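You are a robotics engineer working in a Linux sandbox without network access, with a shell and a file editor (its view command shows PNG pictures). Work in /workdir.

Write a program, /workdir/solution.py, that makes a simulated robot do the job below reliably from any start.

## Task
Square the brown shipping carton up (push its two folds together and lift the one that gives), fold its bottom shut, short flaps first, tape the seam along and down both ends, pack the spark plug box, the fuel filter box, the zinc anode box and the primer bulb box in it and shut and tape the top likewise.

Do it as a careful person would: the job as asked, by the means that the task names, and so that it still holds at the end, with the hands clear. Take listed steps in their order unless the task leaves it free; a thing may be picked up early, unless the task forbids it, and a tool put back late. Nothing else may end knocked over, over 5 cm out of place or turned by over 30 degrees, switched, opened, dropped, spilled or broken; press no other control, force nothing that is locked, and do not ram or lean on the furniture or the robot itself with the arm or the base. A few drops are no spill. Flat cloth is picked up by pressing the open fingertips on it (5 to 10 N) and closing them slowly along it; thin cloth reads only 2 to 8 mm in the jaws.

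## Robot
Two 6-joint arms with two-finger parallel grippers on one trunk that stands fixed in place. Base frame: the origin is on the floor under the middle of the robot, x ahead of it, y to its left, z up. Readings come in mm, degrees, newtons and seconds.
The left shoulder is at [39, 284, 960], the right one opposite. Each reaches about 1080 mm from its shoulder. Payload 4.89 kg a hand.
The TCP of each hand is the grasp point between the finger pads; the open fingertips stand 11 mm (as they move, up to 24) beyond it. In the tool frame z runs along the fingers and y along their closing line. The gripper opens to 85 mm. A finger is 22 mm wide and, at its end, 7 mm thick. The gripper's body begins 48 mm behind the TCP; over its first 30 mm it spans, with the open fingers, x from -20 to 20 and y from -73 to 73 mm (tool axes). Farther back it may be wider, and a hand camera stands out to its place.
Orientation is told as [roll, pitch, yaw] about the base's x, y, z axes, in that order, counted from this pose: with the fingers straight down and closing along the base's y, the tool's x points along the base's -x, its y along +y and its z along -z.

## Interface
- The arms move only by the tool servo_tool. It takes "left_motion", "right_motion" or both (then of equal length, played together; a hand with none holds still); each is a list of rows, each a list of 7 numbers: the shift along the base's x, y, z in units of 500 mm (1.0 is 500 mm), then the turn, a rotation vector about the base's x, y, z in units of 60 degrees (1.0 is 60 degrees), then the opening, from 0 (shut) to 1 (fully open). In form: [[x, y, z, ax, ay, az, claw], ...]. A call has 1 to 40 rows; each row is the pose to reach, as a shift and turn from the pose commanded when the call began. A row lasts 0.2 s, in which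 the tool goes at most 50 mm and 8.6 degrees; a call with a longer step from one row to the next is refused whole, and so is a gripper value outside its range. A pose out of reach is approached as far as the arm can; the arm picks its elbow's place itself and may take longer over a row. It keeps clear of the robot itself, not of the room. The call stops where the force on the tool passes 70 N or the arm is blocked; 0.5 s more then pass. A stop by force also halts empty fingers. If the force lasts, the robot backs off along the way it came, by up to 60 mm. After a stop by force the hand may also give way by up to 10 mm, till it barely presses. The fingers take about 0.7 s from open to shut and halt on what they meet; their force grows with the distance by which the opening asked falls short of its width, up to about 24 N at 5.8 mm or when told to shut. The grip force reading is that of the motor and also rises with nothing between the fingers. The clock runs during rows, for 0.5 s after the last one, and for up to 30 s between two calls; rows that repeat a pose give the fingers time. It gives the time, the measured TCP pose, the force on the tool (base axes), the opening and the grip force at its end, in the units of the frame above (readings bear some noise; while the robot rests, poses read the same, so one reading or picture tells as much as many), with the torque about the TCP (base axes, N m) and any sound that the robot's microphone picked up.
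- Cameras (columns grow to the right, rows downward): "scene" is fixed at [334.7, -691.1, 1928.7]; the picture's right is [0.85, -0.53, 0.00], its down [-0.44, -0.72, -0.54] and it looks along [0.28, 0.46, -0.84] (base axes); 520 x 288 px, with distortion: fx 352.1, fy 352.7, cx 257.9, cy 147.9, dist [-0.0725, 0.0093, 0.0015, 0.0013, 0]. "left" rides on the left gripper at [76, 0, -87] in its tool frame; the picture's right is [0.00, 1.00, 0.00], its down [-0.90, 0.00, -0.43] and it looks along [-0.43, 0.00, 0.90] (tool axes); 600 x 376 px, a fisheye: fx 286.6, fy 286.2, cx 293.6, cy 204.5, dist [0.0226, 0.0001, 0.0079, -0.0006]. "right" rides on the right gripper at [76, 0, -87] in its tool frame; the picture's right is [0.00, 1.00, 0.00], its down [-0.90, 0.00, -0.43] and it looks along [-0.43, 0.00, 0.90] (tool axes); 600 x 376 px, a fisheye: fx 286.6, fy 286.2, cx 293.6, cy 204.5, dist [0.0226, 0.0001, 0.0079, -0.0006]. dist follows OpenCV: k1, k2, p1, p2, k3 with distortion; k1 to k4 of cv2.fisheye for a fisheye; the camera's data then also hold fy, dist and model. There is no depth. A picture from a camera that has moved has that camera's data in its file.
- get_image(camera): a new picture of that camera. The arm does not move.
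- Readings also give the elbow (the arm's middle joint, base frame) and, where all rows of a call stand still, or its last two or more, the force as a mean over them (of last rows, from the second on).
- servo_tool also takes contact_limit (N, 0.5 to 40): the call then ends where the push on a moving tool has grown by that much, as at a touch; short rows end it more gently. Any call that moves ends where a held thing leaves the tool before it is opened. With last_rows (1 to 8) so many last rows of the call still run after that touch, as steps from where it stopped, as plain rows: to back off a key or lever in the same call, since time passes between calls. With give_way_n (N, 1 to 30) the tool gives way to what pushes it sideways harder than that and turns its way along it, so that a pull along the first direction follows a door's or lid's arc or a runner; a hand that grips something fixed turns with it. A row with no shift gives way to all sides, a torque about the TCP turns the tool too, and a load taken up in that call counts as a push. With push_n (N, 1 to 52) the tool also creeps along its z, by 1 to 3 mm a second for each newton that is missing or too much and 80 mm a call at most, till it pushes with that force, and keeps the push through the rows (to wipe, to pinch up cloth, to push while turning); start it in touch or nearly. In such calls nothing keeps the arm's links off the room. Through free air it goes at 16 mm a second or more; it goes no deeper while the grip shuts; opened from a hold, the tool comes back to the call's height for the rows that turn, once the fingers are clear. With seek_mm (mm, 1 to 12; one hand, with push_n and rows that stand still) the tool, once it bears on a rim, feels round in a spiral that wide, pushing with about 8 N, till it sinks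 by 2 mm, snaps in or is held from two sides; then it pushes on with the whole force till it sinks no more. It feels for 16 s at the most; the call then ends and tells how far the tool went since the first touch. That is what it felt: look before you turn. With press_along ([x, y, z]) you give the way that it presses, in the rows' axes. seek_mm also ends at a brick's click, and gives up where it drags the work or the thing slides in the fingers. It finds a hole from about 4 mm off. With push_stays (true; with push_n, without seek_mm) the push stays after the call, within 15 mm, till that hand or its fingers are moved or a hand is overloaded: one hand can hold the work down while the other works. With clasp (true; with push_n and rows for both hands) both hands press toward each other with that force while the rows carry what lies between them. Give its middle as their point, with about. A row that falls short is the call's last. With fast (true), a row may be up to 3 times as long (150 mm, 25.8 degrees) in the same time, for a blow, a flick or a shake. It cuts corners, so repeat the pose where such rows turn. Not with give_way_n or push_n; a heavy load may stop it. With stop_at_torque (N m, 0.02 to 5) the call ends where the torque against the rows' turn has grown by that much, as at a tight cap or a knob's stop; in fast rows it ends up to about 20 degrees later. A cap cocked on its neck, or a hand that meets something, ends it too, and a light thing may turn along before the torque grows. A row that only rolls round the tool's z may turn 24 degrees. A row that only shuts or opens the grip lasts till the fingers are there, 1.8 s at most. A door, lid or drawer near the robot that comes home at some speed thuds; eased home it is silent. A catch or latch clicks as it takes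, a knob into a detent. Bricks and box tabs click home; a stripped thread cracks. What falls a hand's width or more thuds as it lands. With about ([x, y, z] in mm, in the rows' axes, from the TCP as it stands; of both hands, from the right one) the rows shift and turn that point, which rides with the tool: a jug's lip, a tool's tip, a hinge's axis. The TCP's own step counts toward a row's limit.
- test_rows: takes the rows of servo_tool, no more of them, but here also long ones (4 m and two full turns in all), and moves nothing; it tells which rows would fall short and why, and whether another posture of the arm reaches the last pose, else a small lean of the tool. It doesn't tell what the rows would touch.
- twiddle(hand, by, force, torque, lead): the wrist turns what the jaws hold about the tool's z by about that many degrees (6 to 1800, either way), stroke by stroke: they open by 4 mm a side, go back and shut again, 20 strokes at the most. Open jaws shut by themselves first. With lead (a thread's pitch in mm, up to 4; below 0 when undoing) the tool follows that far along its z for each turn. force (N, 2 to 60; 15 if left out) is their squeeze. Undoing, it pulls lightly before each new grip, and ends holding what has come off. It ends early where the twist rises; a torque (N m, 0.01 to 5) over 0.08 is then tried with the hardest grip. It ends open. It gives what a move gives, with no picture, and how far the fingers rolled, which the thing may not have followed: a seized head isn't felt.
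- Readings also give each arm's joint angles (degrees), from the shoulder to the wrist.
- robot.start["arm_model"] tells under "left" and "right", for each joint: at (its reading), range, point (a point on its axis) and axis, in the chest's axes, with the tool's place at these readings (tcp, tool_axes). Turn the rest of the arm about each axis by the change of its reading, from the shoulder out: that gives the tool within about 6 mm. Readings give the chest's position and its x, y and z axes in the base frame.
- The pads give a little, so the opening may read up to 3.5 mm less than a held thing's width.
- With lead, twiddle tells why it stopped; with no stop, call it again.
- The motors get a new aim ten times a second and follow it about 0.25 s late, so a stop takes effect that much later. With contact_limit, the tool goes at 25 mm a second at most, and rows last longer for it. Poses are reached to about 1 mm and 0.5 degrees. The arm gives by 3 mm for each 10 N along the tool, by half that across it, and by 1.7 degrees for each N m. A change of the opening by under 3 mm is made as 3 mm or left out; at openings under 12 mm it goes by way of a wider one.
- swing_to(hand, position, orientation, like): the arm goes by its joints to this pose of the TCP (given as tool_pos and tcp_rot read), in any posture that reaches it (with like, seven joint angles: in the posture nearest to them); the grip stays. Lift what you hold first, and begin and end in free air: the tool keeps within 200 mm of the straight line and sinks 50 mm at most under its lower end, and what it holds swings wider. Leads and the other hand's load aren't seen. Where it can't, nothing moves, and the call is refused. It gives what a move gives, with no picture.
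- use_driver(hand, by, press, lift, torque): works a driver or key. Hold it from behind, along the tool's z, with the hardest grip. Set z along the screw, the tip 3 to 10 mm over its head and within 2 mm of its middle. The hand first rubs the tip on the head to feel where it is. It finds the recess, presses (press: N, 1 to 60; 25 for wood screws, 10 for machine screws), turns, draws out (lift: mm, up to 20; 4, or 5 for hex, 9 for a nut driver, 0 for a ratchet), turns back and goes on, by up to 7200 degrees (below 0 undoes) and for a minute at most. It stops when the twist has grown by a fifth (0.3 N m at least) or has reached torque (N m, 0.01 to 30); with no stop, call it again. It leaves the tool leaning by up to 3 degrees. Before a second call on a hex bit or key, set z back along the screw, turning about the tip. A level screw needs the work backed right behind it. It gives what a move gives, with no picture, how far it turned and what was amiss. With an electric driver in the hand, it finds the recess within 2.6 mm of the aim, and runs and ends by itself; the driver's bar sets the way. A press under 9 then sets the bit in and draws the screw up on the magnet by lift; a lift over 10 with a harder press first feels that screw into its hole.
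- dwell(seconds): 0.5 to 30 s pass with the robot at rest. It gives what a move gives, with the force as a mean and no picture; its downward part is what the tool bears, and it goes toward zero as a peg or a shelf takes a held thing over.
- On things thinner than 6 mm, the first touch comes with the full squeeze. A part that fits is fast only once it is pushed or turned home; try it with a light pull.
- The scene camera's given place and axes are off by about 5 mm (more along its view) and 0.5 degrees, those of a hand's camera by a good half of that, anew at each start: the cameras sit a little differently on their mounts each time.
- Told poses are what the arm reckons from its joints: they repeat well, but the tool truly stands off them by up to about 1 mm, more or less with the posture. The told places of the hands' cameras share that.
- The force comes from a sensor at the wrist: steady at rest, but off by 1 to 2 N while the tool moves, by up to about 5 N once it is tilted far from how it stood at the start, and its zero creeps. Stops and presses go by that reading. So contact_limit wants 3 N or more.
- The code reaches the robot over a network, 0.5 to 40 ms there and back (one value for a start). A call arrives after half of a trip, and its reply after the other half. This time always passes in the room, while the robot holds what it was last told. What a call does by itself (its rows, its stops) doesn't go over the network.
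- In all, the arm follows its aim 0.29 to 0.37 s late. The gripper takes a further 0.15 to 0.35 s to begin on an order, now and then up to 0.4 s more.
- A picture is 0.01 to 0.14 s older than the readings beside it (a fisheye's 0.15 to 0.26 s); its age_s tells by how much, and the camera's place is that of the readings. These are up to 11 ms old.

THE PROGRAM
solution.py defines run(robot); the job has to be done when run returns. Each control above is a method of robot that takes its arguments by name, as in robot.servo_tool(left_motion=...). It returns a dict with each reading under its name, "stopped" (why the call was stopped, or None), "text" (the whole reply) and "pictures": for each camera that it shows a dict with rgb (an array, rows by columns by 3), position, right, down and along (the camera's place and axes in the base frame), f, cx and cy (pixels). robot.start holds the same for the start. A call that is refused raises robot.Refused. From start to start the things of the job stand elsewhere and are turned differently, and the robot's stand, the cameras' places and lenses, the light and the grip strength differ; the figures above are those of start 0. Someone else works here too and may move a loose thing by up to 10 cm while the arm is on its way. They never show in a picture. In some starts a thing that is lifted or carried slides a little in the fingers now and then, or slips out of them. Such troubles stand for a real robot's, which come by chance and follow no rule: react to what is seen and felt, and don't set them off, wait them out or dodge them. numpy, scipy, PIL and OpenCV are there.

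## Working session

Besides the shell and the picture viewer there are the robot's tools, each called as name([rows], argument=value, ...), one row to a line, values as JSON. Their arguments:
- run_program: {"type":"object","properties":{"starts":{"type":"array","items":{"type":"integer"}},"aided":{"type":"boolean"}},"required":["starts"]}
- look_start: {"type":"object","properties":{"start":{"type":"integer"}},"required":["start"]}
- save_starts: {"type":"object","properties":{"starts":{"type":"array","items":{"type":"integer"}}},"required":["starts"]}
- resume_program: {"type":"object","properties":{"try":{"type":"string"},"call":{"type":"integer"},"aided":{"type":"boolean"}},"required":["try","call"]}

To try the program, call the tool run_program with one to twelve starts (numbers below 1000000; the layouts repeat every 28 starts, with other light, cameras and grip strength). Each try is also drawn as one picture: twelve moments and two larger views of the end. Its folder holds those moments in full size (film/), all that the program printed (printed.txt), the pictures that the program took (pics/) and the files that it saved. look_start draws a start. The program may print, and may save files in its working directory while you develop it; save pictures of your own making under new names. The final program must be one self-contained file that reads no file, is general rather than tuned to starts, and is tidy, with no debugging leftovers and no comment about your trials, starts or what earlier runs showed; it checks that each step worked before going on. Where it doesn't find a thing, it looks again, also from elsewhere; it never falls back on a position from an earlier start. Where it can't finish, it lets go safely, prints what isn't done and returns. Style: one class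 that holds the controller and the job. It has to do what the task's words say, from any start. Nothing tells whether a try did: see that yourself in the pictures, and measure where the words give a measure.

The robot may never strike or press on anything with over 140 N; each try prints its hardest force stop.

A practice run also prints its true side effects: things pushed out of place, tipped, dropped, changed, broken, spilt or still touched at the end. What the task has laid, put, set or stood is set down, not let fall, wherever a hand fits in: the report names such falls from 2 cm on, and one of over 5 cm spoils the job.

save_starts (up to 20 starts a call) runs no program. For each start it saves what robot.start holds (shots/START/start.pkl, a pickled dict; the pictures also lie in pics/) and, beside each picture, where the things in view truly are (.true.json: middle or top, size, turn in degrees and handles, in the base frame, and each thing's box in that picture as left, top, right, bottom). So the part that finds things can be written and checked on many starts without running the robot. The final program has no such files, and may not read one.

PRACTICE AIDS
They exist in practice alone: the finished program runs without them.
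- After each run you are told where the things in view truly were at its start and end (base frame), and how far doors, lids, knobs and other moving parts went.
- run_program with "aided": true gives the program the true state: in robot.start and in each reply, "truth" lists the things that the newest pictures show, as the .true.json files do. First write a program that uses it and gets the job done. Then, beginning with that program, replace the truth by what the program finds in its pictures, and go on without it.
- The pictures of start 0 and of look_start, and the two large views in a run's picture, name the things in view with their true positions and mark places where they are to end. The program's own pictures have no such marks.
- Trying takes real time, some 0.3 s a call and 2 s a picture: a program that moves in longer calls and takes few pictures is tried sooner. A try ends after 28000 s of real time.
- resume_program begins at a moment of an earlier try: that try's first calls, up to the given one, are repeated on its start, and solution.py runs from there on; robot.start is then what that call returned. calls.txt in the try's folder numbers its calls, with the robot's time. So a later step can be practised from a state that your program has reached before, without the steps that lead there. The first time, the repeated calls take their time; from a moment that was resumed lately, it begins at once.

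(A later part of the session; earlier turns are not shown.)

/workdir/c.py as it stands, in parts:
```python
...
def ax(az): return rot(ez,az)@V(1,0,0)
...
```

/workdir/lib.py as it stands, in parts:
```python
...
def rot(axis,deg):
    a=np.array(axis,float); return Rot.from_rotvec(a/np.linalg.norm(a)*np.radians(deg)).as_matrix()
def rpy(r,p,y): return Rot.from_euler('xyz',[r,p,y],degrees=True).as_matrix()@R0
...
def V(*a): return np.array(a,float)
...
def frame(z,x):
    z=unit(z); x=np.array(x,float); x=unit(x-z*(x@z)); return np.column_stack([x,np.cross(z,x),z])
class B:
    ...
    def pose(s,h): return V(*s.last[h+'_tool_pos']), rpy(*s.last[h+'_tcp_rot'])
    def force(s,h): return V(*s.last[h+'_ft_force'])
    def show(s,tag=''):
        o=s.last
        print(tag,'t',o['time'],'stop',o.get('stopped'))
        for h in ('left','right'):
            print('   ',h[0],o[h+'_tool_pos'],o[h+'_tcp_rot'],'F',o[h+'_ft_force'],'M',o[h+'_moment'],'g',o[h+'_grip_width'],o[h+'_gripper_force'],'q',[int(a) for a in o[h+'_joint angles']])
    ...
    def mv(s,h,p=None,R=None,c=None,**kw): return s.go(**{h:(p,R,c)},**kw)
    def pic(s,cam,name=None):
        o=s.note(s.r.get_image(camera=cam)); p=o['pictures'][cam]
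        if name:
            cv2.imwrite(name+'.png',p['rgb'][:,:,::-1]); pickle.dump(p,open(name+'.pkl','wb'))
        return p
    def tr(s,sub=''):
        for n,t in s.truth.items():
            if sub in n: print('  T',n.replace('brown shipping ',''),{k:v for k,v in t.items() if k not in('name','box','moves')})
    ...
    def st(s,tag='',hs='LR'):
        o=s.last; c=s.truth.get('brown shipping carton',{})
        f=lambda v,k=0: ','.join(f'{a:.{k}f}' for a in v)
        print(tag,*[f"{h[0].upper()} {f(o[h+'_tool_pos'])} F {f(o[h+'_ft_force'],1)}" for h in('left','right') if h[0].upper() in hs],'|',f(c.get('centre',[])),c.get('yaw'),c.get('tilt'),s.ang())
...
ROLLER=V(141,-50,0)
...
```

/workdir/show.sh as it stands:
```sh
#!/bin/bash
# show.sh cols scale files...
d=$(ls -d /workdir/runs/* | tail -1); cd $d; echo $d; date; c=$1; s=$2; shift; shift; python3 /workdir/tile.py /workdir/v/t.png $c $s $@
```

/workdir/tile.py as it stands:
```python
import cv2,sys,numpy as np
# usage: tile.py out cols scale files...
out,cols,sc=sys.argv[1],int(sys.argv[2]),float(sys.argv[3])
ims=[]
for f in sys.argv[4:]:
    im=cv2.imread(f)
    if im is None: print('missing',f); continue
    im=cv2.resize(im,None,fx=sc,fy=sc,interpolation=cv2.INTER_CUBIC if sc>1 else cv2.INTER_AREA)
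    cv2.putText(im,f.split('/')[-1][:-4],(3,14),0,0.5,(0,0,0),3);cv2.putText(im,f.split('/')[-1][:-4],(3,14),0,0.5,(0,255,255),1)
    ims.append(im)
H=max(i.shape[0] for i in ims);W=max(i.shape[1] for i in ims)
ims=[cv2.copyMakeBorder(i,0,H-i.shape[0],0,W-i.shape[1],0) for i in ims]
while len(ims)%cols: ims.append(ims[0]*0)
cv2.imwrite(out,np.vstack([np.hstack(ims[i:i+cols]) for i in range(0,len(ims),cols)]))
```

resume_program(try="runs/021_start20", call=65, aided=true)

```text
start 20: the program ran to its end; ended at 140 s after 27 calls; force stops 0; side effects: kit carton back bottom is still touched; kit carton front bottom is still touched; picture: runs/022_start20/film.png
truly, at the start (base frame, mm): brown shipping carton middle [775.0, -45.0, 742.0], turned -90.0 degrees; spark plug box middle [653.0, 298.0, 754.0], turned 78.0 degrees; brown shipping carton inside top [730.0, -45.0, 818.0], turned -90.0 degrees; fuel filter box middle [782.0, 233.0, 760.0], turned -82.0 degrees; zinc anode box middle [946.0, 152.0, 755.0], turned -36.0 degrees; primer bulb box middle [643.0, 135.0, 761.0], turned 31.0 degrees; brown shipping carton back bottom flap middle [686.0, -195.0, 751.0], turned to 0.0 degrees (shut 90.0, open 0.0); brown shipping carton back wall middle [775.0, -195.0, 751.0], turned to 178.0 degrees (shut 90.0, open 0.0); brown shipping carton front bottom flap middle [686.0, -45.0, 742.0], turned to 0.0 degrees (shut 90.0, open 0.0); brown shipping carton left bottom flap middle [690.0, -10.0, 748.0], turned to 0.0 degrees (shut 90.0, open 0.0); brown shipping carton back top flap middle [864.0, -195.0, 751.0], turned to 0.0 degrees (shut 90.0, open 0.0); brown shipping carton left wall middle [775.0, -10.0, 748.0], turned to 2.0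 degrees (shut 90.0, open 0.0); red tape gun middle [794.0, -456.0, 769.0], turned 10.0 degrees; brown shipping carton front top flap middle [864.0, -45.0, 742.0], turned to 0.0 degrees (shut 90.0, open 0.0); brown shipping carton left top flap middle [860.0, -10.0, 748.0], turned to 0.0 degrees (shut 90.0, open 0.0)
truly, at the end (base frame, mm): brown shipping carton middle [706.0, -221.0, 866.0], turned -46.0 degrees; spark plug box middle [653.0, 298.0, 754.0], turned 78.0 degrees; brown shipping carton inside top [761.0, -167.0, 911.0], turned -46.0 degrees; fuel filter box middle [782.0, 233.0, 760.0], turned -82.0 degrees; zinc anode box middle [946.0, 152.0, 755.0], turned -36.0 degrees; primer bulb box middle [643.0, 135.0, 761.0], turned 31.0 degrees; brown shipping carton left bottom flap middle [709.0, -114.0, 913.0], turned to 89.7 degrees (shut 90.0, open 0.0); brown shipping carton front bottom flap middle [733.0, -194.0, 917.0], turned to 89.4 degrees (shut 90.0, open 0.0); brown shipping carton back bottom flap middle [788.0, -140.0, 917.0], turned to 89.9 degrees (shut 90.0, open 0.0); brown shipping carton left wall middle [683.0, -87.0, 866.0], turned to 90.0 degrees (shut 90.0, open 0.0); brown shipping carton back wall middle [816.0, -113.0, 866.0], turned to 90.0 degrees (shut 90.0, open 0.0); brown shipping carton right bottom flap middle [812.0, -220.0, 913.0], turned to 89.7 degrees (shut 90.0, open 0.0); brown shipping carton left top flap middle [683.0, -87.0, 782.0], turned to 0.0 degrees (shut 90.0, open 0.0); brown shipping carton front top flap middle [706.0, -221.0, 778.0], turned to 0.7 degrees (shut 90.0, open 0.0); brown shipping carton back top flap middle [815.0, -114.0, 778.0], turned to 1.4 degrees (shut 90.0, open 0.0); brown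 shipping carton right wall middle [839.0, -247.0, 866.0], turned to 90.0 degrees (shut 90.0, open 0.0)
truly, parts that move: brown shipping carton back bottom flap turns from 90 (shut) to 0 (open) degrees: 0 at the start, -0.3 to 90.3 on the way, 89.9 at the end; brown shipping carton back wall turns from 90 (shut) to 0 (open) degrees: 178 at the start, 89.9 to 178 on the way, 90 at the end; brown shipping carton front bottom flap turns from 90 (shut) to 0 (open) degrees: 0 at the start, 0 to 89.4 on the way, 89.4 at the end; brown shipping carton left bottom flap turns from 90 (shut) to 0 (open) degrees: 0 at the start, 0 to 93.1 on the way, 89.7 at the end; brown shipping carton back top flap turns from 90 (shut) to 0 (open) degrees: 0 at the start, -0.1 to 2.6 on the way, 1.4 at the end; brown shipping carton left wall turns from 90 (shut) to 0 (open) degrees: 2 at the start, 2 to 90.1 on the way, 90 at the end; brown shipping carton front top flap turns from 90 (shut) to 0 (open) degrees: 0 at the start, -0.5 to 1.9 on the way, 0.7 at the end; brown shipping carton left top flap turns from 90 (shut) to 0 (open) degrees: 0 at the start, 0 to 0 on the way, 0 at the end
pinched L 750,-53,975 F 1.2,0.2,-0.3 R 760,-170,922 F 0.5,-0.2,4.4 | 704,-224,866 -44.0 90 W 89 B(l,r,f,b) 93,93,0,-0 T 0,0,1,1
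3.5
pf20 L 736,-66,972 F 3.0,2.2,4.0 R 760,-170,922 F -1.7,0.0,5.0 | 704,-224,866 -44.0 90 W 89 B(l,r,f,b) 93,93,0,19 T 0,0,1,1
pf45 L 721,-82,958 F 2.9,3.2,4.2 R 760,-170,922 F -1.0,0.7,4.6 | 705,-224,866 -44.0 90 W 89 B(l,r,f,b) 93,93,0,44 T 0,0,1,1
right up L 721,-82,958 F 2.4,2.5,4.1 R 757,-174,1000 F -0.7,0.5,0.0 | 704,-224,866 -44.0 90 W 89 B(l,r,f,b) 86,87,0,44 T 0,0,1,1
pf60 L 714,-89,947 F 2.1,3.5,1.6 R 757,-174,1000 F -0.5,0.4,-0.4 | 704,-225,866 -44.0 90 W 89 B(l,r,f,b) 87,88,0,59 T 0,0,1,0
on flap L 714,-89,946 F 2.2,2.9,1.0 R 807,-152,953 F 0.0,0.1,3.0 | 704,-224,866 -44.0 90 W 89 B(l,r,f,b) 87,88,0,60 T 0,0,1,0
released L 648,-81,971 F 2.1,2.6,-2.0 R 807,-151,955 F 1.3,0.5,5.1 | 704,-225,866 -44.0 90 W 89 B(l,r,f,b) 87,88,0,57 T 0,0,2,-0
r85 L 649,-82,971 F 2.2,2.6,-1.9 R 802,-157,936 F 0.4,-0.6,6.4 | 704,-225,866 -44.0 90 W 89 B(l,r,f,b) 89,89,0,82 T 0,0,2,-0
held1 L 649,-82,971 F 1.8,2.6,-1.9 R 802,-157,929 F -0.8,-0.7,11.5 | 704,-224,866 -44.0 90 W 89 B(l,r,f,b) 90,90,0,90 T 0,0,1,1
top 3.2000000000000455
SHORT left [ 665.4 -164.4 1046.6] [ 652.5 -150.8 1049.4]
l30 L 687,-142,986 F -4.4,-4.1,2.6 R 802,-156,929 F 3.5,4.0,10.3 | 707,-220,866 -45.0 90 W 90 B(l,r,f,b) 90,90,17,90 T 0,0,-0,3
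l85 L 708,-122,952 F 1.3,0.6,5.9 R 801,-157,929 F -0.1,0.2,11.1 | 706,-221,866 -46.0 90 W 90 B(l,r,f,b) 90,90,77,90 T 0,0,0,2
held2 L 708,-122,942 F 0.6,0.8,6.8 R 802,-157,930 F -0.8,-0.5,3.7 | 706,-221,866 -46.0 90 W 90 B(l,r,f,b) 90,90,89,90 T 0,0,1,1
alone L 708,-122,942 F 0.3,2.4,7.8 R 800,-157,1051 F -0.3,0.3,-0.3 | 706,-221,866 -46.0 90 W 90 B(l,r,f,b) 90,90,89,90 T 0,0,1,1
 t 140.2 stop None
    l [707.6, -121.9, 942.4] [0.0, -35.3, -44.6] F [0.3, 2.4, 7.8] M [-0.1, 0.16, -0.16] g 49.7 1.2 q [28, 40, 0, 80, 155, 80, -13]
    r [800.4, -157.2, 1051.0] [0.0, -0.5, 45.5] F [-0.3, 0.3, -0.3] M [-0.04, -0.06, 0.0] g 85.0 0.0 q [9, 41, 0, 46, 88, 89, -35]
(array([ 761., -167.,  917.]), np.float64(134.59365376669098))
```

```bash
cd /workdir && tail -2 runs/022_start20/calls.txt; cat > t1.py <<'EOF'
exec(open('lib.py').read())
from scipy.optimize import least_squares
p=V(827.5,-241.4,994.8); R=rpy(-26.8,-41.4,78.6)
def rel(be,gu,gw):
    be=np.radians(be); u,v,w=np.eye(3)
    Q=frame(u*np.sin(be)-w*np.cos(be),u*np.cos(be)+w*np.sin(be))
    return Q.T,V(gu,-18,gw)
def f(x):
    Rr,g=rel(*x); G=R@Rr
    return np.r_[p+G@(-g)-V(861,-253,950),p+G@(V(-93.5,-18,0)-g)-V(817,-234,1032),3*(np.degrees(np.arccos(G[2,2]))-93)]
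r=least_squares(f,[45,-55,0]); print(r.x,r.fun)
EOF
python3 t1.py
cat >> c.py <<'EOF'
class Gun:
    def __init__(s,b,be=48.3,g=(-55,-18,0)):
        s.b=b; be=np.radians(be); u,v,w=np.eye(3)
        s.Rrel=frame(u*np.sin(be)-w*np.cos(be),u*np.cos(be)+w*np.sin(be)).T; s.prel=s.Rrel@(ROLLER-V(*g))
    def at(s,roller,ph,az):
        t=np.radians(ph); m=ax(az); u=-ez*np.cos(t)+m*np.sin(t); v=-ez*np.sin(t)-m*np.cos(t)
        R=np.column_stack([u,v,np.cross(u,v)])@s.Rrel.T
        return (roller-R@s.prel,R,0)
    def roller(s):
        p,R=s.b.pose('right'); return p+R@s.prel
def pickgun(b,gc,yaw):
    G=rot(ez,yaw); u,v,w=G.T; be=np.radians(45); g=gc+G@V(-55,-18,0)
    Rg=frame(u*np.sin(be)-w*np.cos(be),u*np.cos(be)+w*np.sin(be))
    b.mv('right',V(680,-450,1080)); b.mv('right',R=rpy(0,0,-60)); b.mv('right',g+ez*90,Rg,0.6); b.mv('right',g,hold=1); b.mv('right',c=0,hold=3)
    b.mv('right',g+ez*80,step=15)
    b.mv('right',V(620,-480,1080),rpy(0,0,-160))
    for a in (-80,0,60): b.mv('right',V(620,-480,1080),rpy(0,0,a))
EOF
cat > e1.py <<'EOF'
def run(robot):
    b=B(robot); b.claw['right']=1; p,Q=b.pose('left'); b.mv('left',p-ez*4); b.st('hold')
    c,az=V(761,-167,920.5),134.6; a=ax(az); s=ax(az+90); P=lambda u,z: c+a*u+ez*z
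    pickgun(b,V(794,-456,769),10); g=Gun(b)
    b.mv('right',*g.at(P(-200,40),20,az)); b.mv('right',*g.at(P(-145,-55),20,az),hold=2); f0=b.force('right'); b.pic('right','t0'); b.tr('gun'); b.show()
    def rep(tag):
        r=g.roller()-c; F=b.force('right')-f0; print(tag,V(r@a,r@s,r[2]),'F',V(F@a,F@s,F[2]),end=' '); b.st('','L')
    b.mv('right',*g.at(P(-110,-55),20,az),contact_limit=3,step=3); rep('touch'); u0=(g.roller()-c)@a
    b.mv('right',*g.at(P(u0+7,-55),20,az),hold=3); rep('press'); b.pic('right','t1')
    for z in (-45,-30,-12): b.mv('right',*g.at(P(u0+7,z),20,az),step=6); rep(z)
    b.pic('right','t2'); b.pic('scene','t3')
    for t in (30,60,90):
        t=np.radians(t); b.mv('right',*g.at(P(u0+12-5*np.cos(t)+2*np.sin(t),-5+12*np.sin(t)),20-20*np.sin(t),az),step=4); rep('edge')
    for u in (-95,-70,-50): b.mv('right',*g.at(P(u,7),0,az),step=8); rep(u)
    b.pic('right','t4'); b.pic('scene','t5'); b.pic('left','t6'); print([n for n in b.truth if 'brown' not in n])
EOF
cat lib.py c.py e1.py > solution.py
```

```text
91 140.2 s servo_tool
92 140.2 s get_image
[ 48.6 -54.3   3.5] [ 0.3 -0.3  0.1 -0.4  0.4 -0.1  0.1]
```

```bash
cd /workdir && sed -i 's/be=48.3,g=(-55,-18,0)/be=48.6,g=(-54.3,-18,3.5)/' c.py && cat lib.py c.py e1.py > solution.py
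```

```text
(no output)
```

resume_program(try="runs/022_start20", call=92, aided=true)

```text
start 20: the program ran to its end; ended at 192 s after 31 calls; force stops 0; side effects: kit carton back bottom is still touched; kit tape gun is still touched; picture: runs/023_start20/film.png
truly, at the start (base frame, mm): brown shipping carton middle [775.0, -45.0, 742.0], turned -90.0 degrees; spark plug box middle [653.0, 298.0, 754.0], turned 78.0 degrees; brown shipping carton inside top [730.0, -45.0, 818.0], turned -90.0 degrees; fuel filter box middle [782.0, 233.0, 760.0], turned -82.0 degrees; zinc anode box middle [946.0, 152.0, 755.0], turned -36.0 degrees; primer bulb box middle [643.0, 135.0, 761.0], turned 31.0 degrees; brown shipping carton back bottom flap middle [686.0, -195.0, 751.0], turned to 0.0 degrees (shut 90.0, open 0.0); brown shipping carton back wall middle [775.0, -195.0, 751.0], turned to 178.0 degrees (shut 90.0, open 0.0); brown shipping carton front bottom flap middle [686.0, -45.0, 742.0], turned to 0.0 degrees (shut 90.0, open 0.0); brown shipping carton left bottom flap middle [690.0, -10.0, 748.0], turned to 0.0 degrees (shut 90.0, open 0.0); brown shipping carton back top flap middle [864.0, -195.0, 751.0], turned to 0.0 degrees (shut 90.0, open 0.0); brown shipping carton left wall middle [775.0, -10.0, 748.0], turned to 2.0 degrees (shut 90.0, open 0.0); red tape gun middle [794.0, -456.0, 769.0], turned 10.0 degrees; brown shipping carton front top flap middle [864.0, -45.0, 742.0], turned to 0.0 degrees (shut 90.0, open 0.0); brown shipping carton left top flap middle [860.0, -10.0, 748.0], turned to 0.0 degrees (shut 90.0, open 0.0)
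truly, at the end (base frame, mm): brown shipping carton middle [684.0, -193.0, 866.0], turned -45.0 degrees; spark plug box middle [653.0, 298.0, 754.0], turned 78.0 degrees; brown shipping carton inside top [738.0, -138.0, 911.0], turned -45.0 degrees; fuel filter box middle [782.0, 233.0, 760.0], turned -82.0 degrees; zinc anode box middle [946.0, 152.0, 755.0], turned -36.0 degrees; primer bulb box middle [643.0, 135.0, 761.0], turned 31.0 degrees; brown shipping carton left bottom flap middle [687.0, -90.0, 913.0], turned to 89.7 degrees (shut 90.0, open 0.0); brown shipping carton front bottom flap middle [711.0, -166.0, 917.0], turned to 90.0 degrees (shut 90.0, open 0.0); brown shipping carton back bottom flap middle [770.0, -115.0, 918.0], turned to 89.0 degrees (shut 90.0, open 0.0); red tape gun middle [825.0, -241.0, 1072.0], turned -149.0 degrees; brown shipping carton left wall middle [661.0, -62.0, 866.0], turned to 87.4 degrees (shut 90.0, open 0.0); brown shipping carton right bottom flap middle [794.0, -191.0, 913.0], turned to 89.7 degrees (shut 90.0, open 0.0); brown shipping carton back wall middle [796.0, -88.0, 866.0], turned to 92.6 degrees (shut 90.0, open 0.0); brown shipping carton right wall middle [820.0, -219.0, 866.0], turned to 87.4 degrees (shut 90.0, open 0.0); brown shipping carton left top flap middle [661.0, -62.0, 782.0], turned to 0.0 degrees (shut 90.0, open 0.0); brown shipping carton front top flap middle [684.0, -193.0, 778.0], turned to 0.6 degrees (shut 90.0, open 0.0)
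truly, parts that move: brown shipping carton back bottom flap turns from 90 (shut) to 0 (open) degrees: 0 at the start, -0.3 to 90.3 on the way, 89 at the end; brown shipping carton back wall turns from 90 (shut) to 0 (open) degrees: 178 at the start, 89.9 to 178 on the way, 92.6 at the end; brown shipping carton front bottom flap turns from 90 (shut) to 0 (open) degrees: 0 at the start, 0 to 90.3 on the way, 90 at the end; brown shipping carton left bottom flap turns from 90 (shut) to 0 (open) degrees: 0 at the start, 0 to 93.1 on the way, 89.7 at the end; brown shipping carton back top flap turns from 90 (shut) to 0 (open) degrees: 0 at the start, -0.1 to 2.6 on the way, 1.4 at the end; brown shipping carton left wall turns from 90 (shut) to 0 (open) degrees: 2 at the start, 2 to 90.1 on the way, 87.4 at the end; brown shipping carton front top flap turns from 90 (shut) to 0 (open) degrees: 0 at the start, -0.5 to 1.9 on the way, 0.6 at the end; brown shipping carton left top flap turns from 90 (shut) to 0 (open) degrees: 0 at the start, 0 to 0 on the way, 0 at the end
hold L 708,-122,942 F -0.2,1.5,12.9 R 800,-157,1051 F -0.1,0.2,0.0 | 706,-221,866 -46.0 90 W 90 B(l,r,f,b) 90,90,90,90 T 0,0,1,1
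  T red tape gun {'centre': [926.0, -342.0, 980.0], 'size': [307.0, 125.0, 58.0], 'yaw': 144.0, 'tilt': 87, 'foot_top_z': [813.0, 1147.0], 'handles': [[941.0, -349.0, 1074.0]]}
 t 173.3 stop None
    l [708.2, -121.4, 941.7] [0.0, -35.6, -44.7] F [0.2, 1.7, 12.5] M [-0.1, 0.18, -0.18] g 50.0 2.3 q [28, 40, 0, 81, 155, 80, -13]
    r [929.4, -341.7, 1037.2] [25.9, -38.0, 27.9] F [-1.2, -1.4, -6.2] M [0.4, -0.23, -0.03] g 22.0 26.2 q [-15, 46, 0, 52, 107, 45, -48]
touch [-127.     0.2  -57. ] F [-0.4  0.1  0. ]  L 708,-121,945 F 0.2,1.0,5.5 | 706,-221,866 -46.0 90 W 90 B(l,r,f,b) 90,90,86,87 T 0,0,1,1
press [-125.6    0.4  -56.3] F [-5.6 -0.8 -0.6]  L 708,-121,945 F -1.0,2.1,6.0 | 706,-221,866 -46.0 90 W 90 B(l,r,f,b) 90,90,86,87 T 0,0,0,1
-45 [-124.9    0.7  -46.1] F [-5.1  0.2 -1.5]  L 708,-121,945 F -0.9,2.4,5.5 | 706,-221,866 -46.0 90 W 90 B(l,r,f,b) 90,90,86,87 T 0,0,0,1
-30 [-125.     0.7  -32. ] F [-5.2 -0.7 -0.4]  L 708,-121,945 F -0.8,2.4,5.7 | 706,-220,866 -46.0 90 W 90 B(l,r,f,b) 90,90,86,87 T 0,0,0,1
-12 [-125.     0.7  -13.7] F [-4.9 -0.  -1.2]  L 708,-121,945 F -0.6,2.2,5.6 | 706,-220,866 -46.0 90 W 90 B(l,r,f,b) 90,90,86,87 T 0,0,0,1
edge [-121.2    0.6    2.3] F [-4.3 -0.8  3.2]  L 708,-121,945 F -0.3,2.1,5.8 | 706,-220,866 -45.0 90 W 90 B(l,r,f,b) 90,90,86,87 T 0,0,0,1
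edge [-117.6    0.2    5.4] F [-2.1 -0.3  0.7]  L 708,-121,946 F -0.3,1.7,5.9 | 706,-220,866 -45.0 90 W 90 B(l,r,f,b) 90,90,86,86 T 0,0,0,1
edge [-116.9   -0.3    6.3] F [-3.7 -0.6 -0.2]  L 708,-121,946 F -0.1,1.9,6.1 | 706,-220,866 -45.0 90 W 90 B(l,r,f,b) 89,90,85,86 T 0,0,0,1
-95 [-100.4   -0.1    8.2] F [-5.2  0.   2.1]  L 708,-121,944 F 0.0,2.5,3.8 | 699,-209,866 -44.0 90 W 87 B(l,r,f,b) 90,90,88,88 T 0,0,1,1
-70 [-71.3  -0.1  11.6] F [-1.4 -0.   8.9]  L 708,-121,943 F 1.5,1.3,2.2 | 684,-193,866 -45.0 90 W 87 B(l,r,f,b) 90,90,90,89 T 0,0,1,1
-50 [-46.1  -0.5  11.6] F [-0.6 -0.3  8.2]  L 708,-121,943 F 1.1,1.7,2.2 | 684,-193,866 -45.0 90 W 87 B(l,r,f,b) 90,90,90,89 T 0,0,1,1
['spark plug box', 'zinc anode box', 'primer bulb box', 'red tape gun', 'fuel filter box', 'carton leaflet']
```

```bash
cd /workdir && ./show.sh 3 1.1 t0.png t1.png t2.png t3.png t4.png t5.png t6.png
```

```text
/workdir/runs/023_start20
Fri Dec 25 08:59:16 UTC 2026
```

View /workdir/v/t.png

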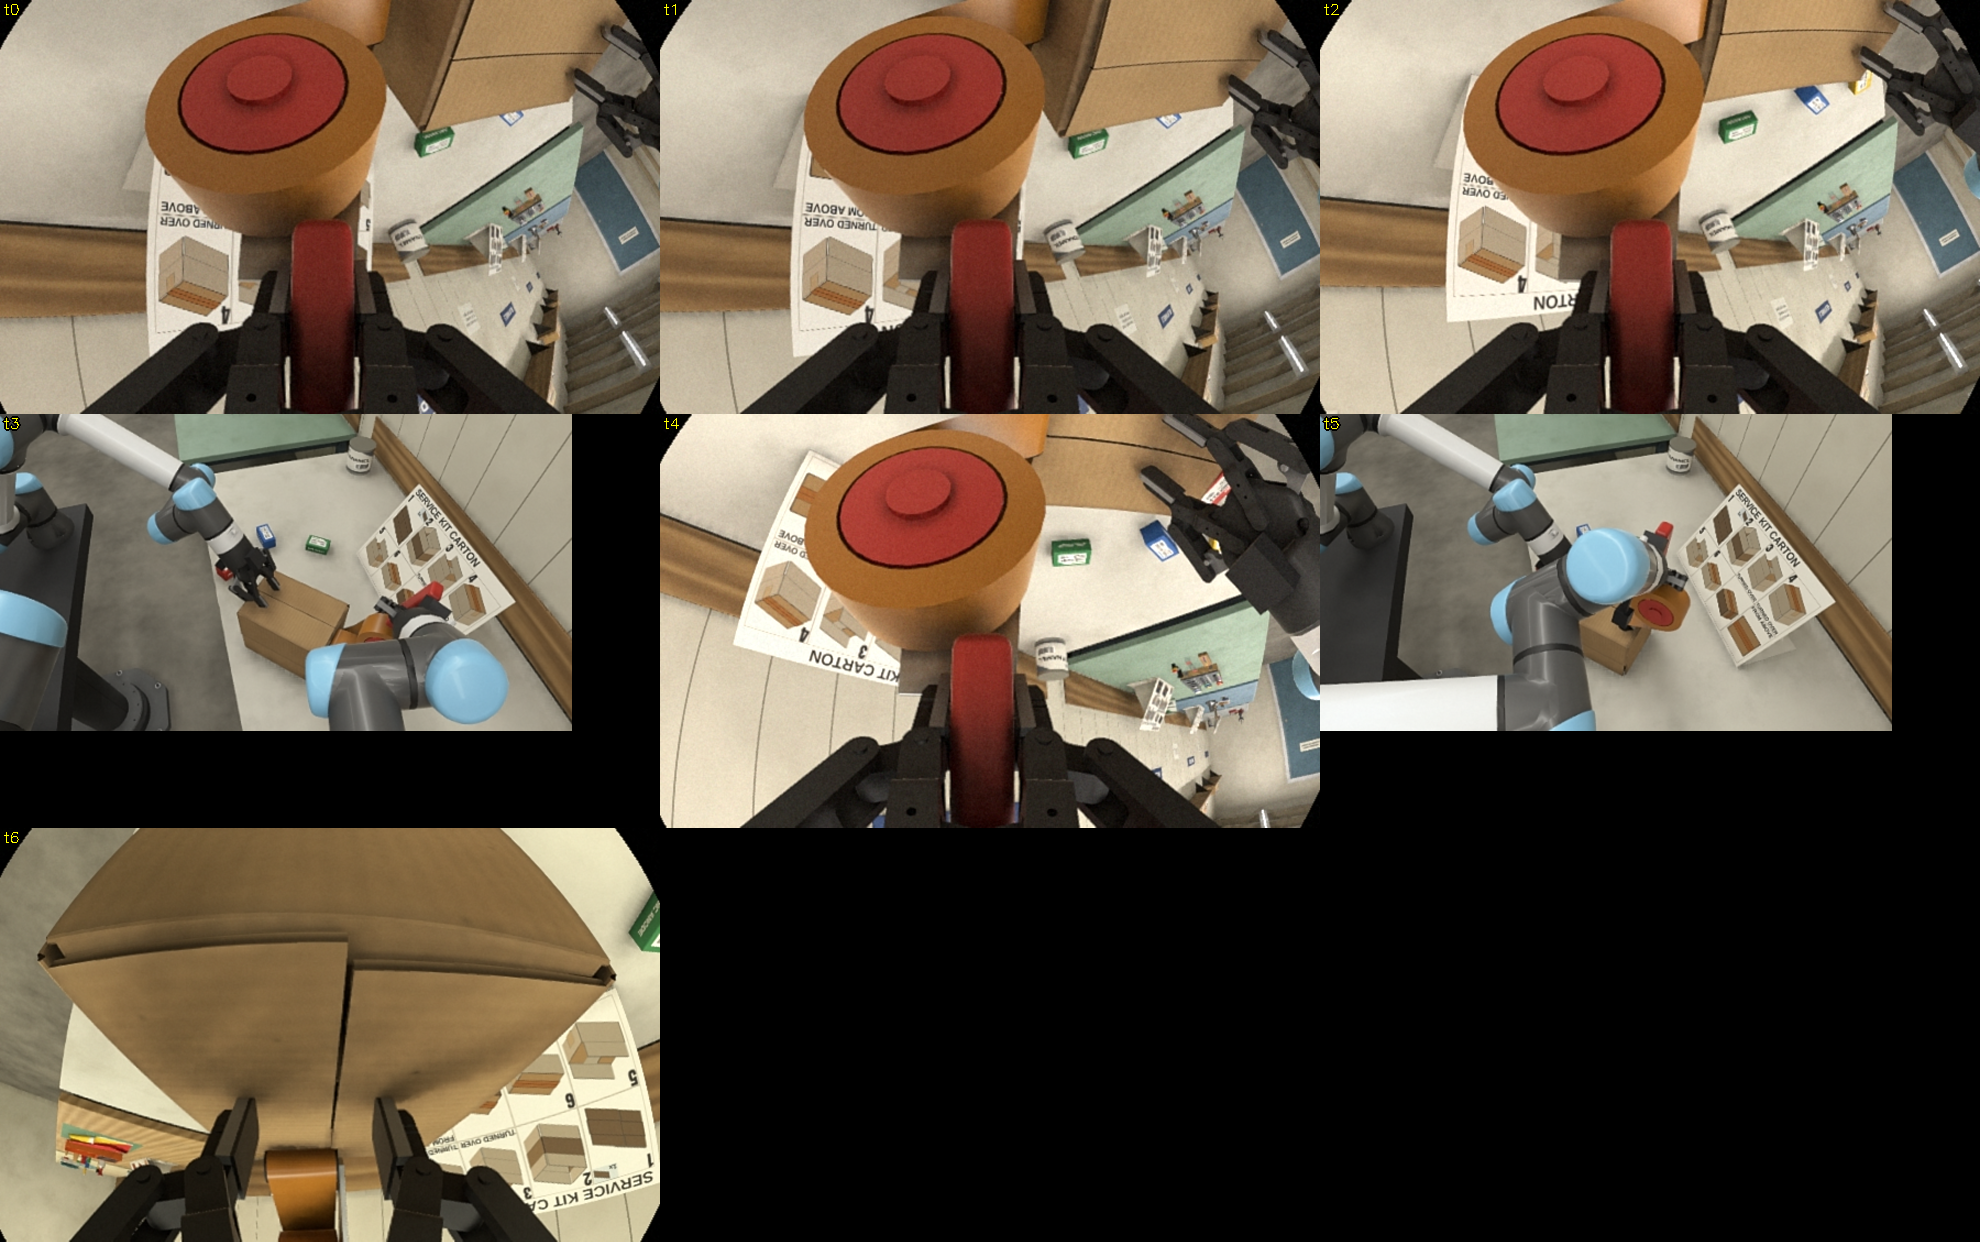

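```bash
cd /workdir && python3 - <<'EOF'
import cv2,numpy as np
a=cv2.imread('runs/023_start20/t5.png')[150:288,220:400]; a=cv2.resize(a,None,fx=5,fy=5,interpolation=cv2.INTER_CUBIC)
f=cv2.imread('runs/023_start20/film.png'); print(f.shape)
cv2.imwrite('v/t.png',a)
EOF
```

```text
(1000, 1280, 3)
```

View /workdir/v/t.png

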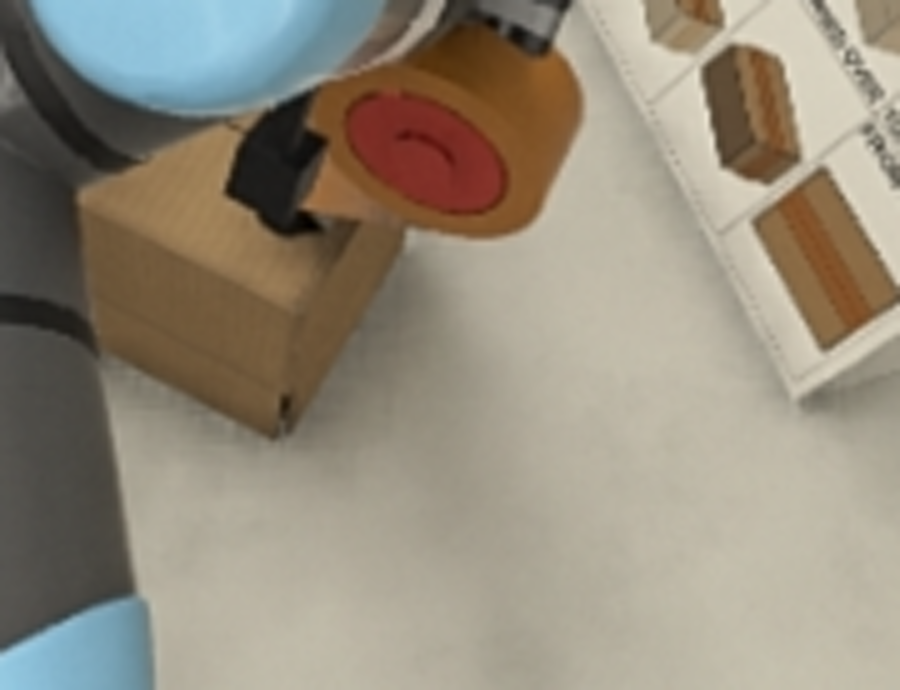

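View /workdir/runs/023_start20/film.png

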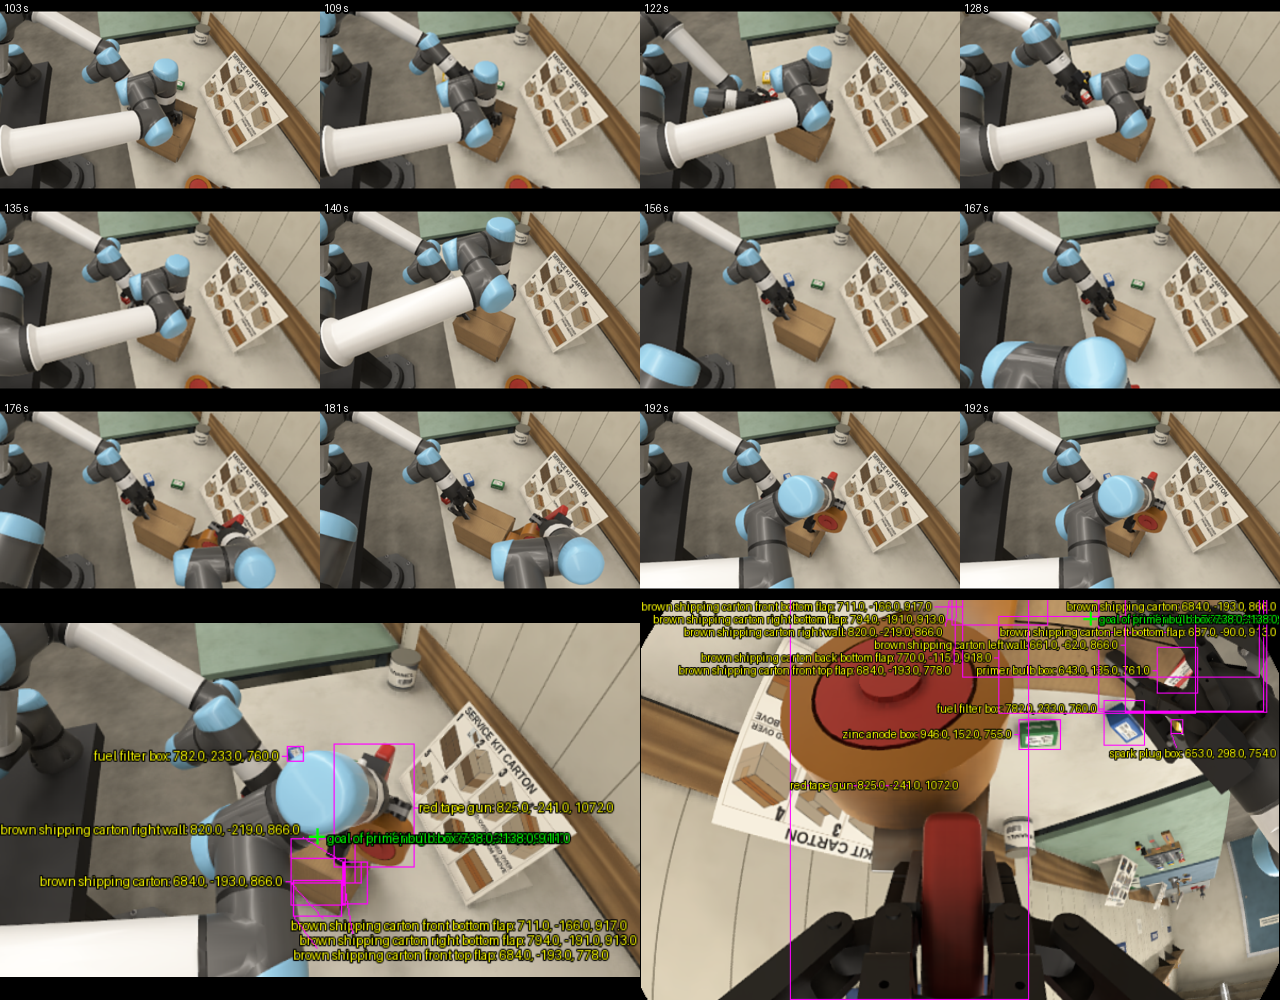

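```bash
cd /workdir && for d in 002_start1 004_start0 005_start20 006_start20 015_start20; do echo $d $(ls runs/$d | grep png); done; grep -n "pic(" runs/005_start20/solution.py | tail -8;  grep -n "pic(" runs/004_start0/solution.py | tail -8
```

```text
002_start1
004_start0 a0.png a1.png a2.png a3.png a4.png a5.png a6.png a7.png a8.png a9.png film.png
005_start20 film.png g0.png g1.png g2.png g3.png g4.png g5.png g6.png g7.png g8.png g9.png
006_start20 a0.png a1.png a2.png a3.png film.png
015_start20 a0.png a1.png film.png
67:    def pic(s,cam,name=None):
122:        b.mv('right',b.cmd['right'][0]+V(-30,0,50)); b.mv('right',p+V(-30,0,50),R); b.mv('right',p,R,hold=1); b.pic('right',f'g{i}')
63:    def pic(s,cam,name=None):
77:    b.pic('left','a0'); b.pic('right','a1'); b.pic('scene','a2'); b.tr('gun')
79:    b.show(); b.pic('left','a3'); b.pic('right','a4')
81:    b.show(); b.pic('left','a5'); b.pic('right','a6')
83:    b.show(); b.pic('left','a7'); b.pic('right','a8'); b.pic('scene','a9')
```

```bash
cd /workdir/runs/005_start20 && python3 ../../tile.py ../../v/t.png 3 1.1 g0.png g1.png g2.png g3.png g4.png g5.png g6.png g7.png g8.png
```

```text
(no output)
```

View /workdir/v/t.png

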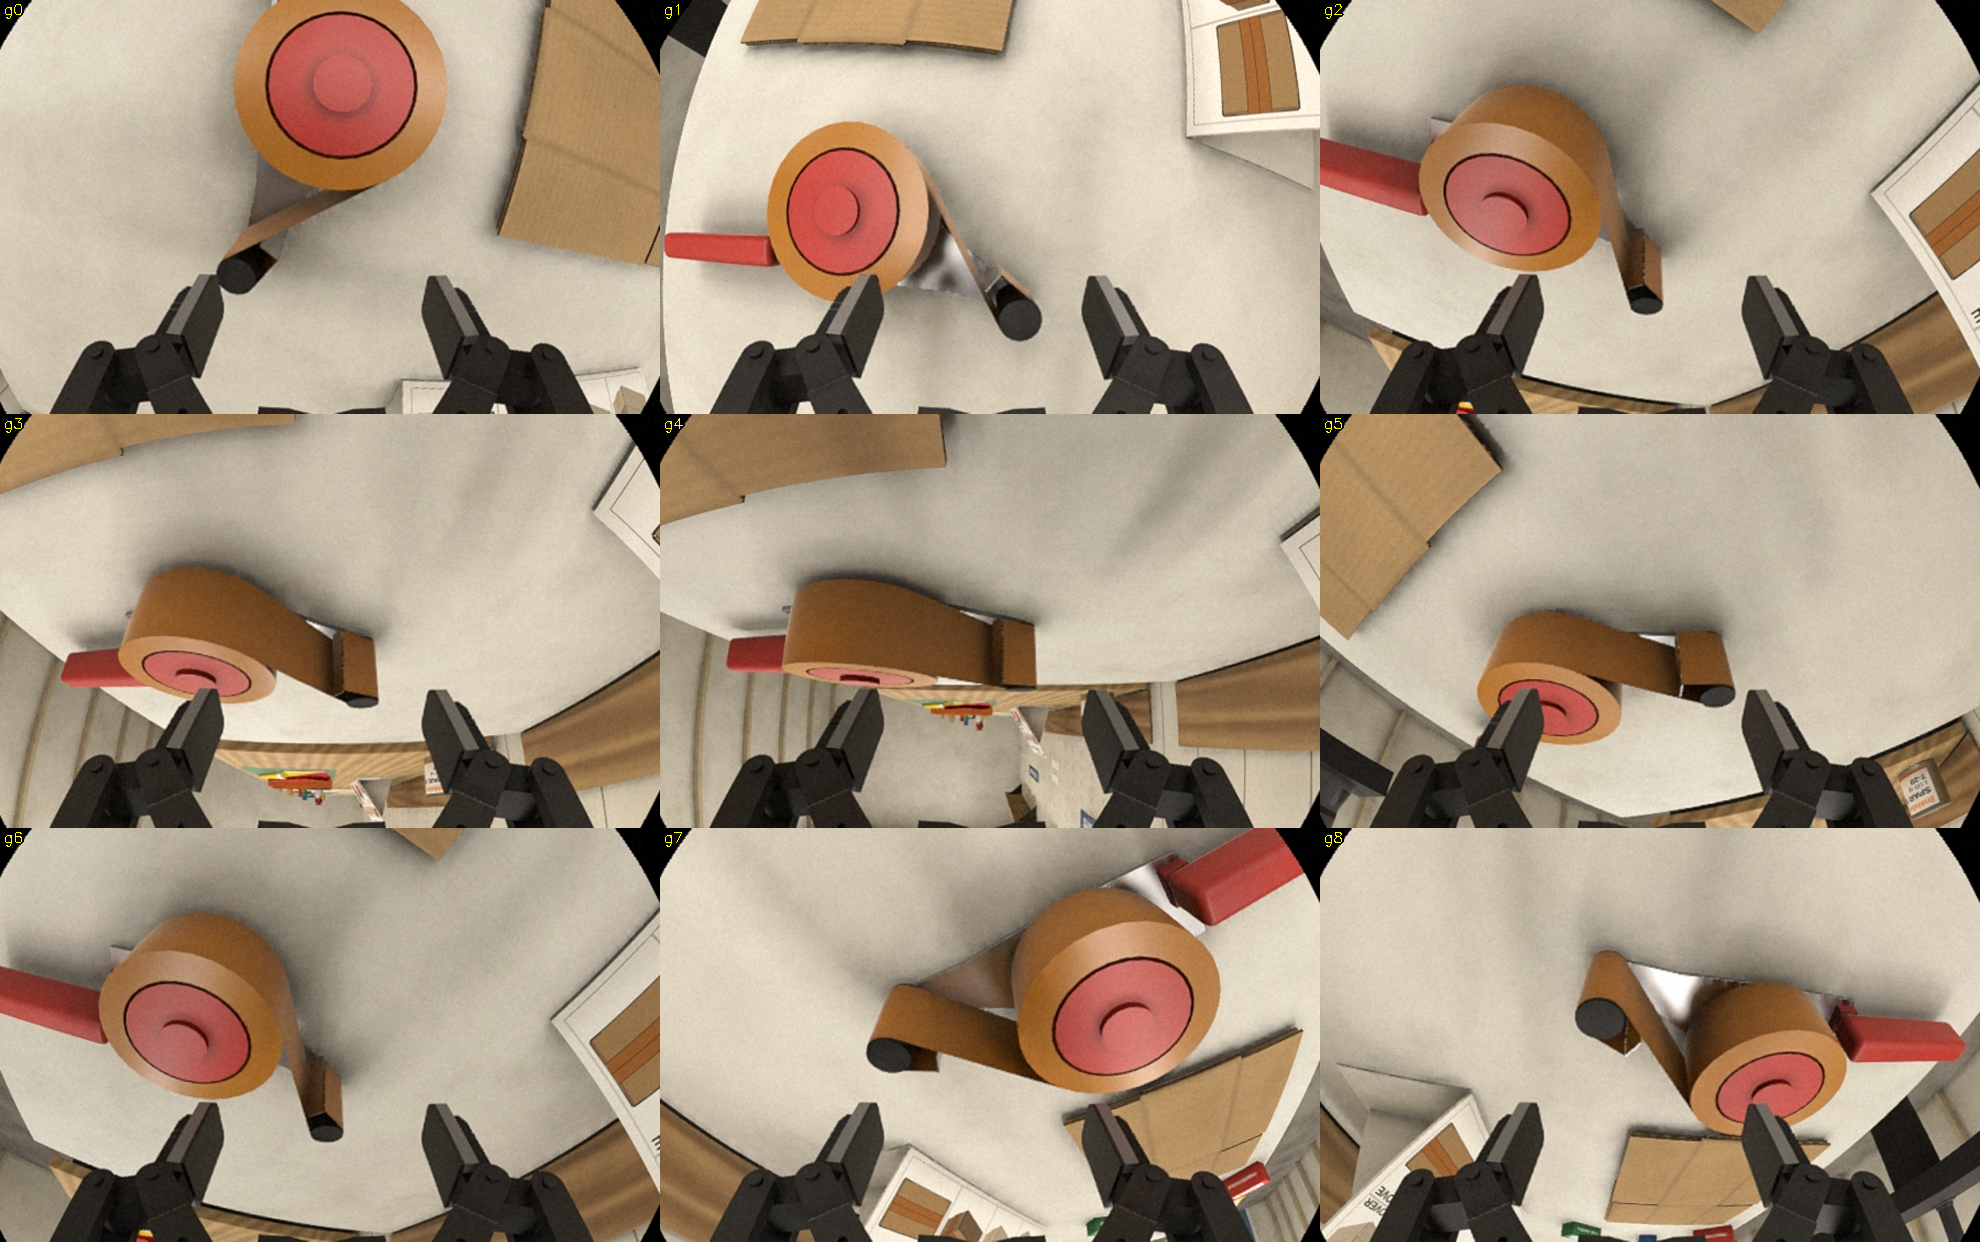

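```bash
cd /workdir && sed -n 92,112p runs/023_start20/calls.txt | tr '\n' ';'
cat >> c.py <<'EOF'
def calib(b):
    from scipy.optimize import least_squares
    b.pic('right'); p,R=b.pose('right'); t=b.truth['red tape gun']
    def f(x):
        g=Gun(b,x[0],(x[1],-18,x[2])); G=R@g.Rrel; o=p-G@V(x[1],-18,x[2])
        return np.r_[o-t['centre'],o+G@V(-93.5,-18,0)-t['handles'][0],3*(np.degrees(np.arccos(G[2,2]))-t['tilt'])]
    x=least_squares(f,[45,-55,0]).x; print('calib',x); return Gun(b,x[0],(x[1],-18,x[2]))
EOF
cat > e1.py <<'EOF'
def run(robot):
    b=B(robot); b.claw['right']=0; b.claw['left']=.58
    c,az=V(761,-167,920.5),134.6; a=ax(az); s=ax(az+90); P=lambda u,z: c+a*u+ez*z
    p,Q=b.pose('left'); b.mv('left',p-ez*2); g=calib(b)
    def rep(tag):
        r=g.roller()-c; F=b.force('right')-f0; print(tag,V(r@a,r@s,r[2]),'F',V(F@a,F@s,F[2]),end=' '); b.st('','L')
    b.mv('right',*g.at(P(-145,-50),30,az),hold=2); f0=b.force('right')
    for u in (-120,-114): b.mv('right',*g.at(P(u,-50),30,az),hold=8,step=5); rep('press')
    b.mv('right',*g.at(P(-114,-20),30,az),step=4); rep('up')
    b.mv('right',*g.at(P(-150,-10),30,az),step=6,hold=2); rep('off'); b.pic('right','t0'); b.pic('scene','t1')
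    b.mv('right',*g.at(P(-140,40),10,az),step=10); rep('over')
    for k,ph in enumerate((0,-35,35)):
        b.mv('right',*g.at(P(-80,25),ph,az),hold=2); f0=b.force('right')
        b.mv('right',*g.at(P(-80,3),ph,az),step=5,hold=5); rep('top%d'%ph)
        b.mv('right',*g.at(P(-45,3),ph,az),step=5); rep('fwd')
        b.mv('right',*g.at(P(-45,35),ph,az),step=6,hold=2); rep('lift'); b.pic('left','u%d'%k)
    b.mv('right',*g.at(P(-60,100),0,az),step=10); rep('lift');b.pic('left','u3');b.pic('scene','u4')
EOF
cat lib.py c.py e1.py > solution.py
```

```text
92 140.2 s get_image;93 141.1 s servo_tool;94 144.2 s servo_tool;95 147.7 s servo_tool;96 151.3 s servo_tool;97 153.7 s servo_tool;98 155.7 s servo_tool;99 157.6 s servo_tool;100 160.8 s servo_tool;101 163.7 s servo_tool;102 166.6 s servo_tool;103 168.8 s servo_tool;104 171.6 s servo_tool;105 173.3 s servo_tool;106 173.3 s get_image;107 175.8 s servo_tool;108 177.2 s servo_tool;109 177.3 s get_image;110 178.3 s servo_tool;111 179.6 s servo_tool;112 180.8 s servo_tool;
```

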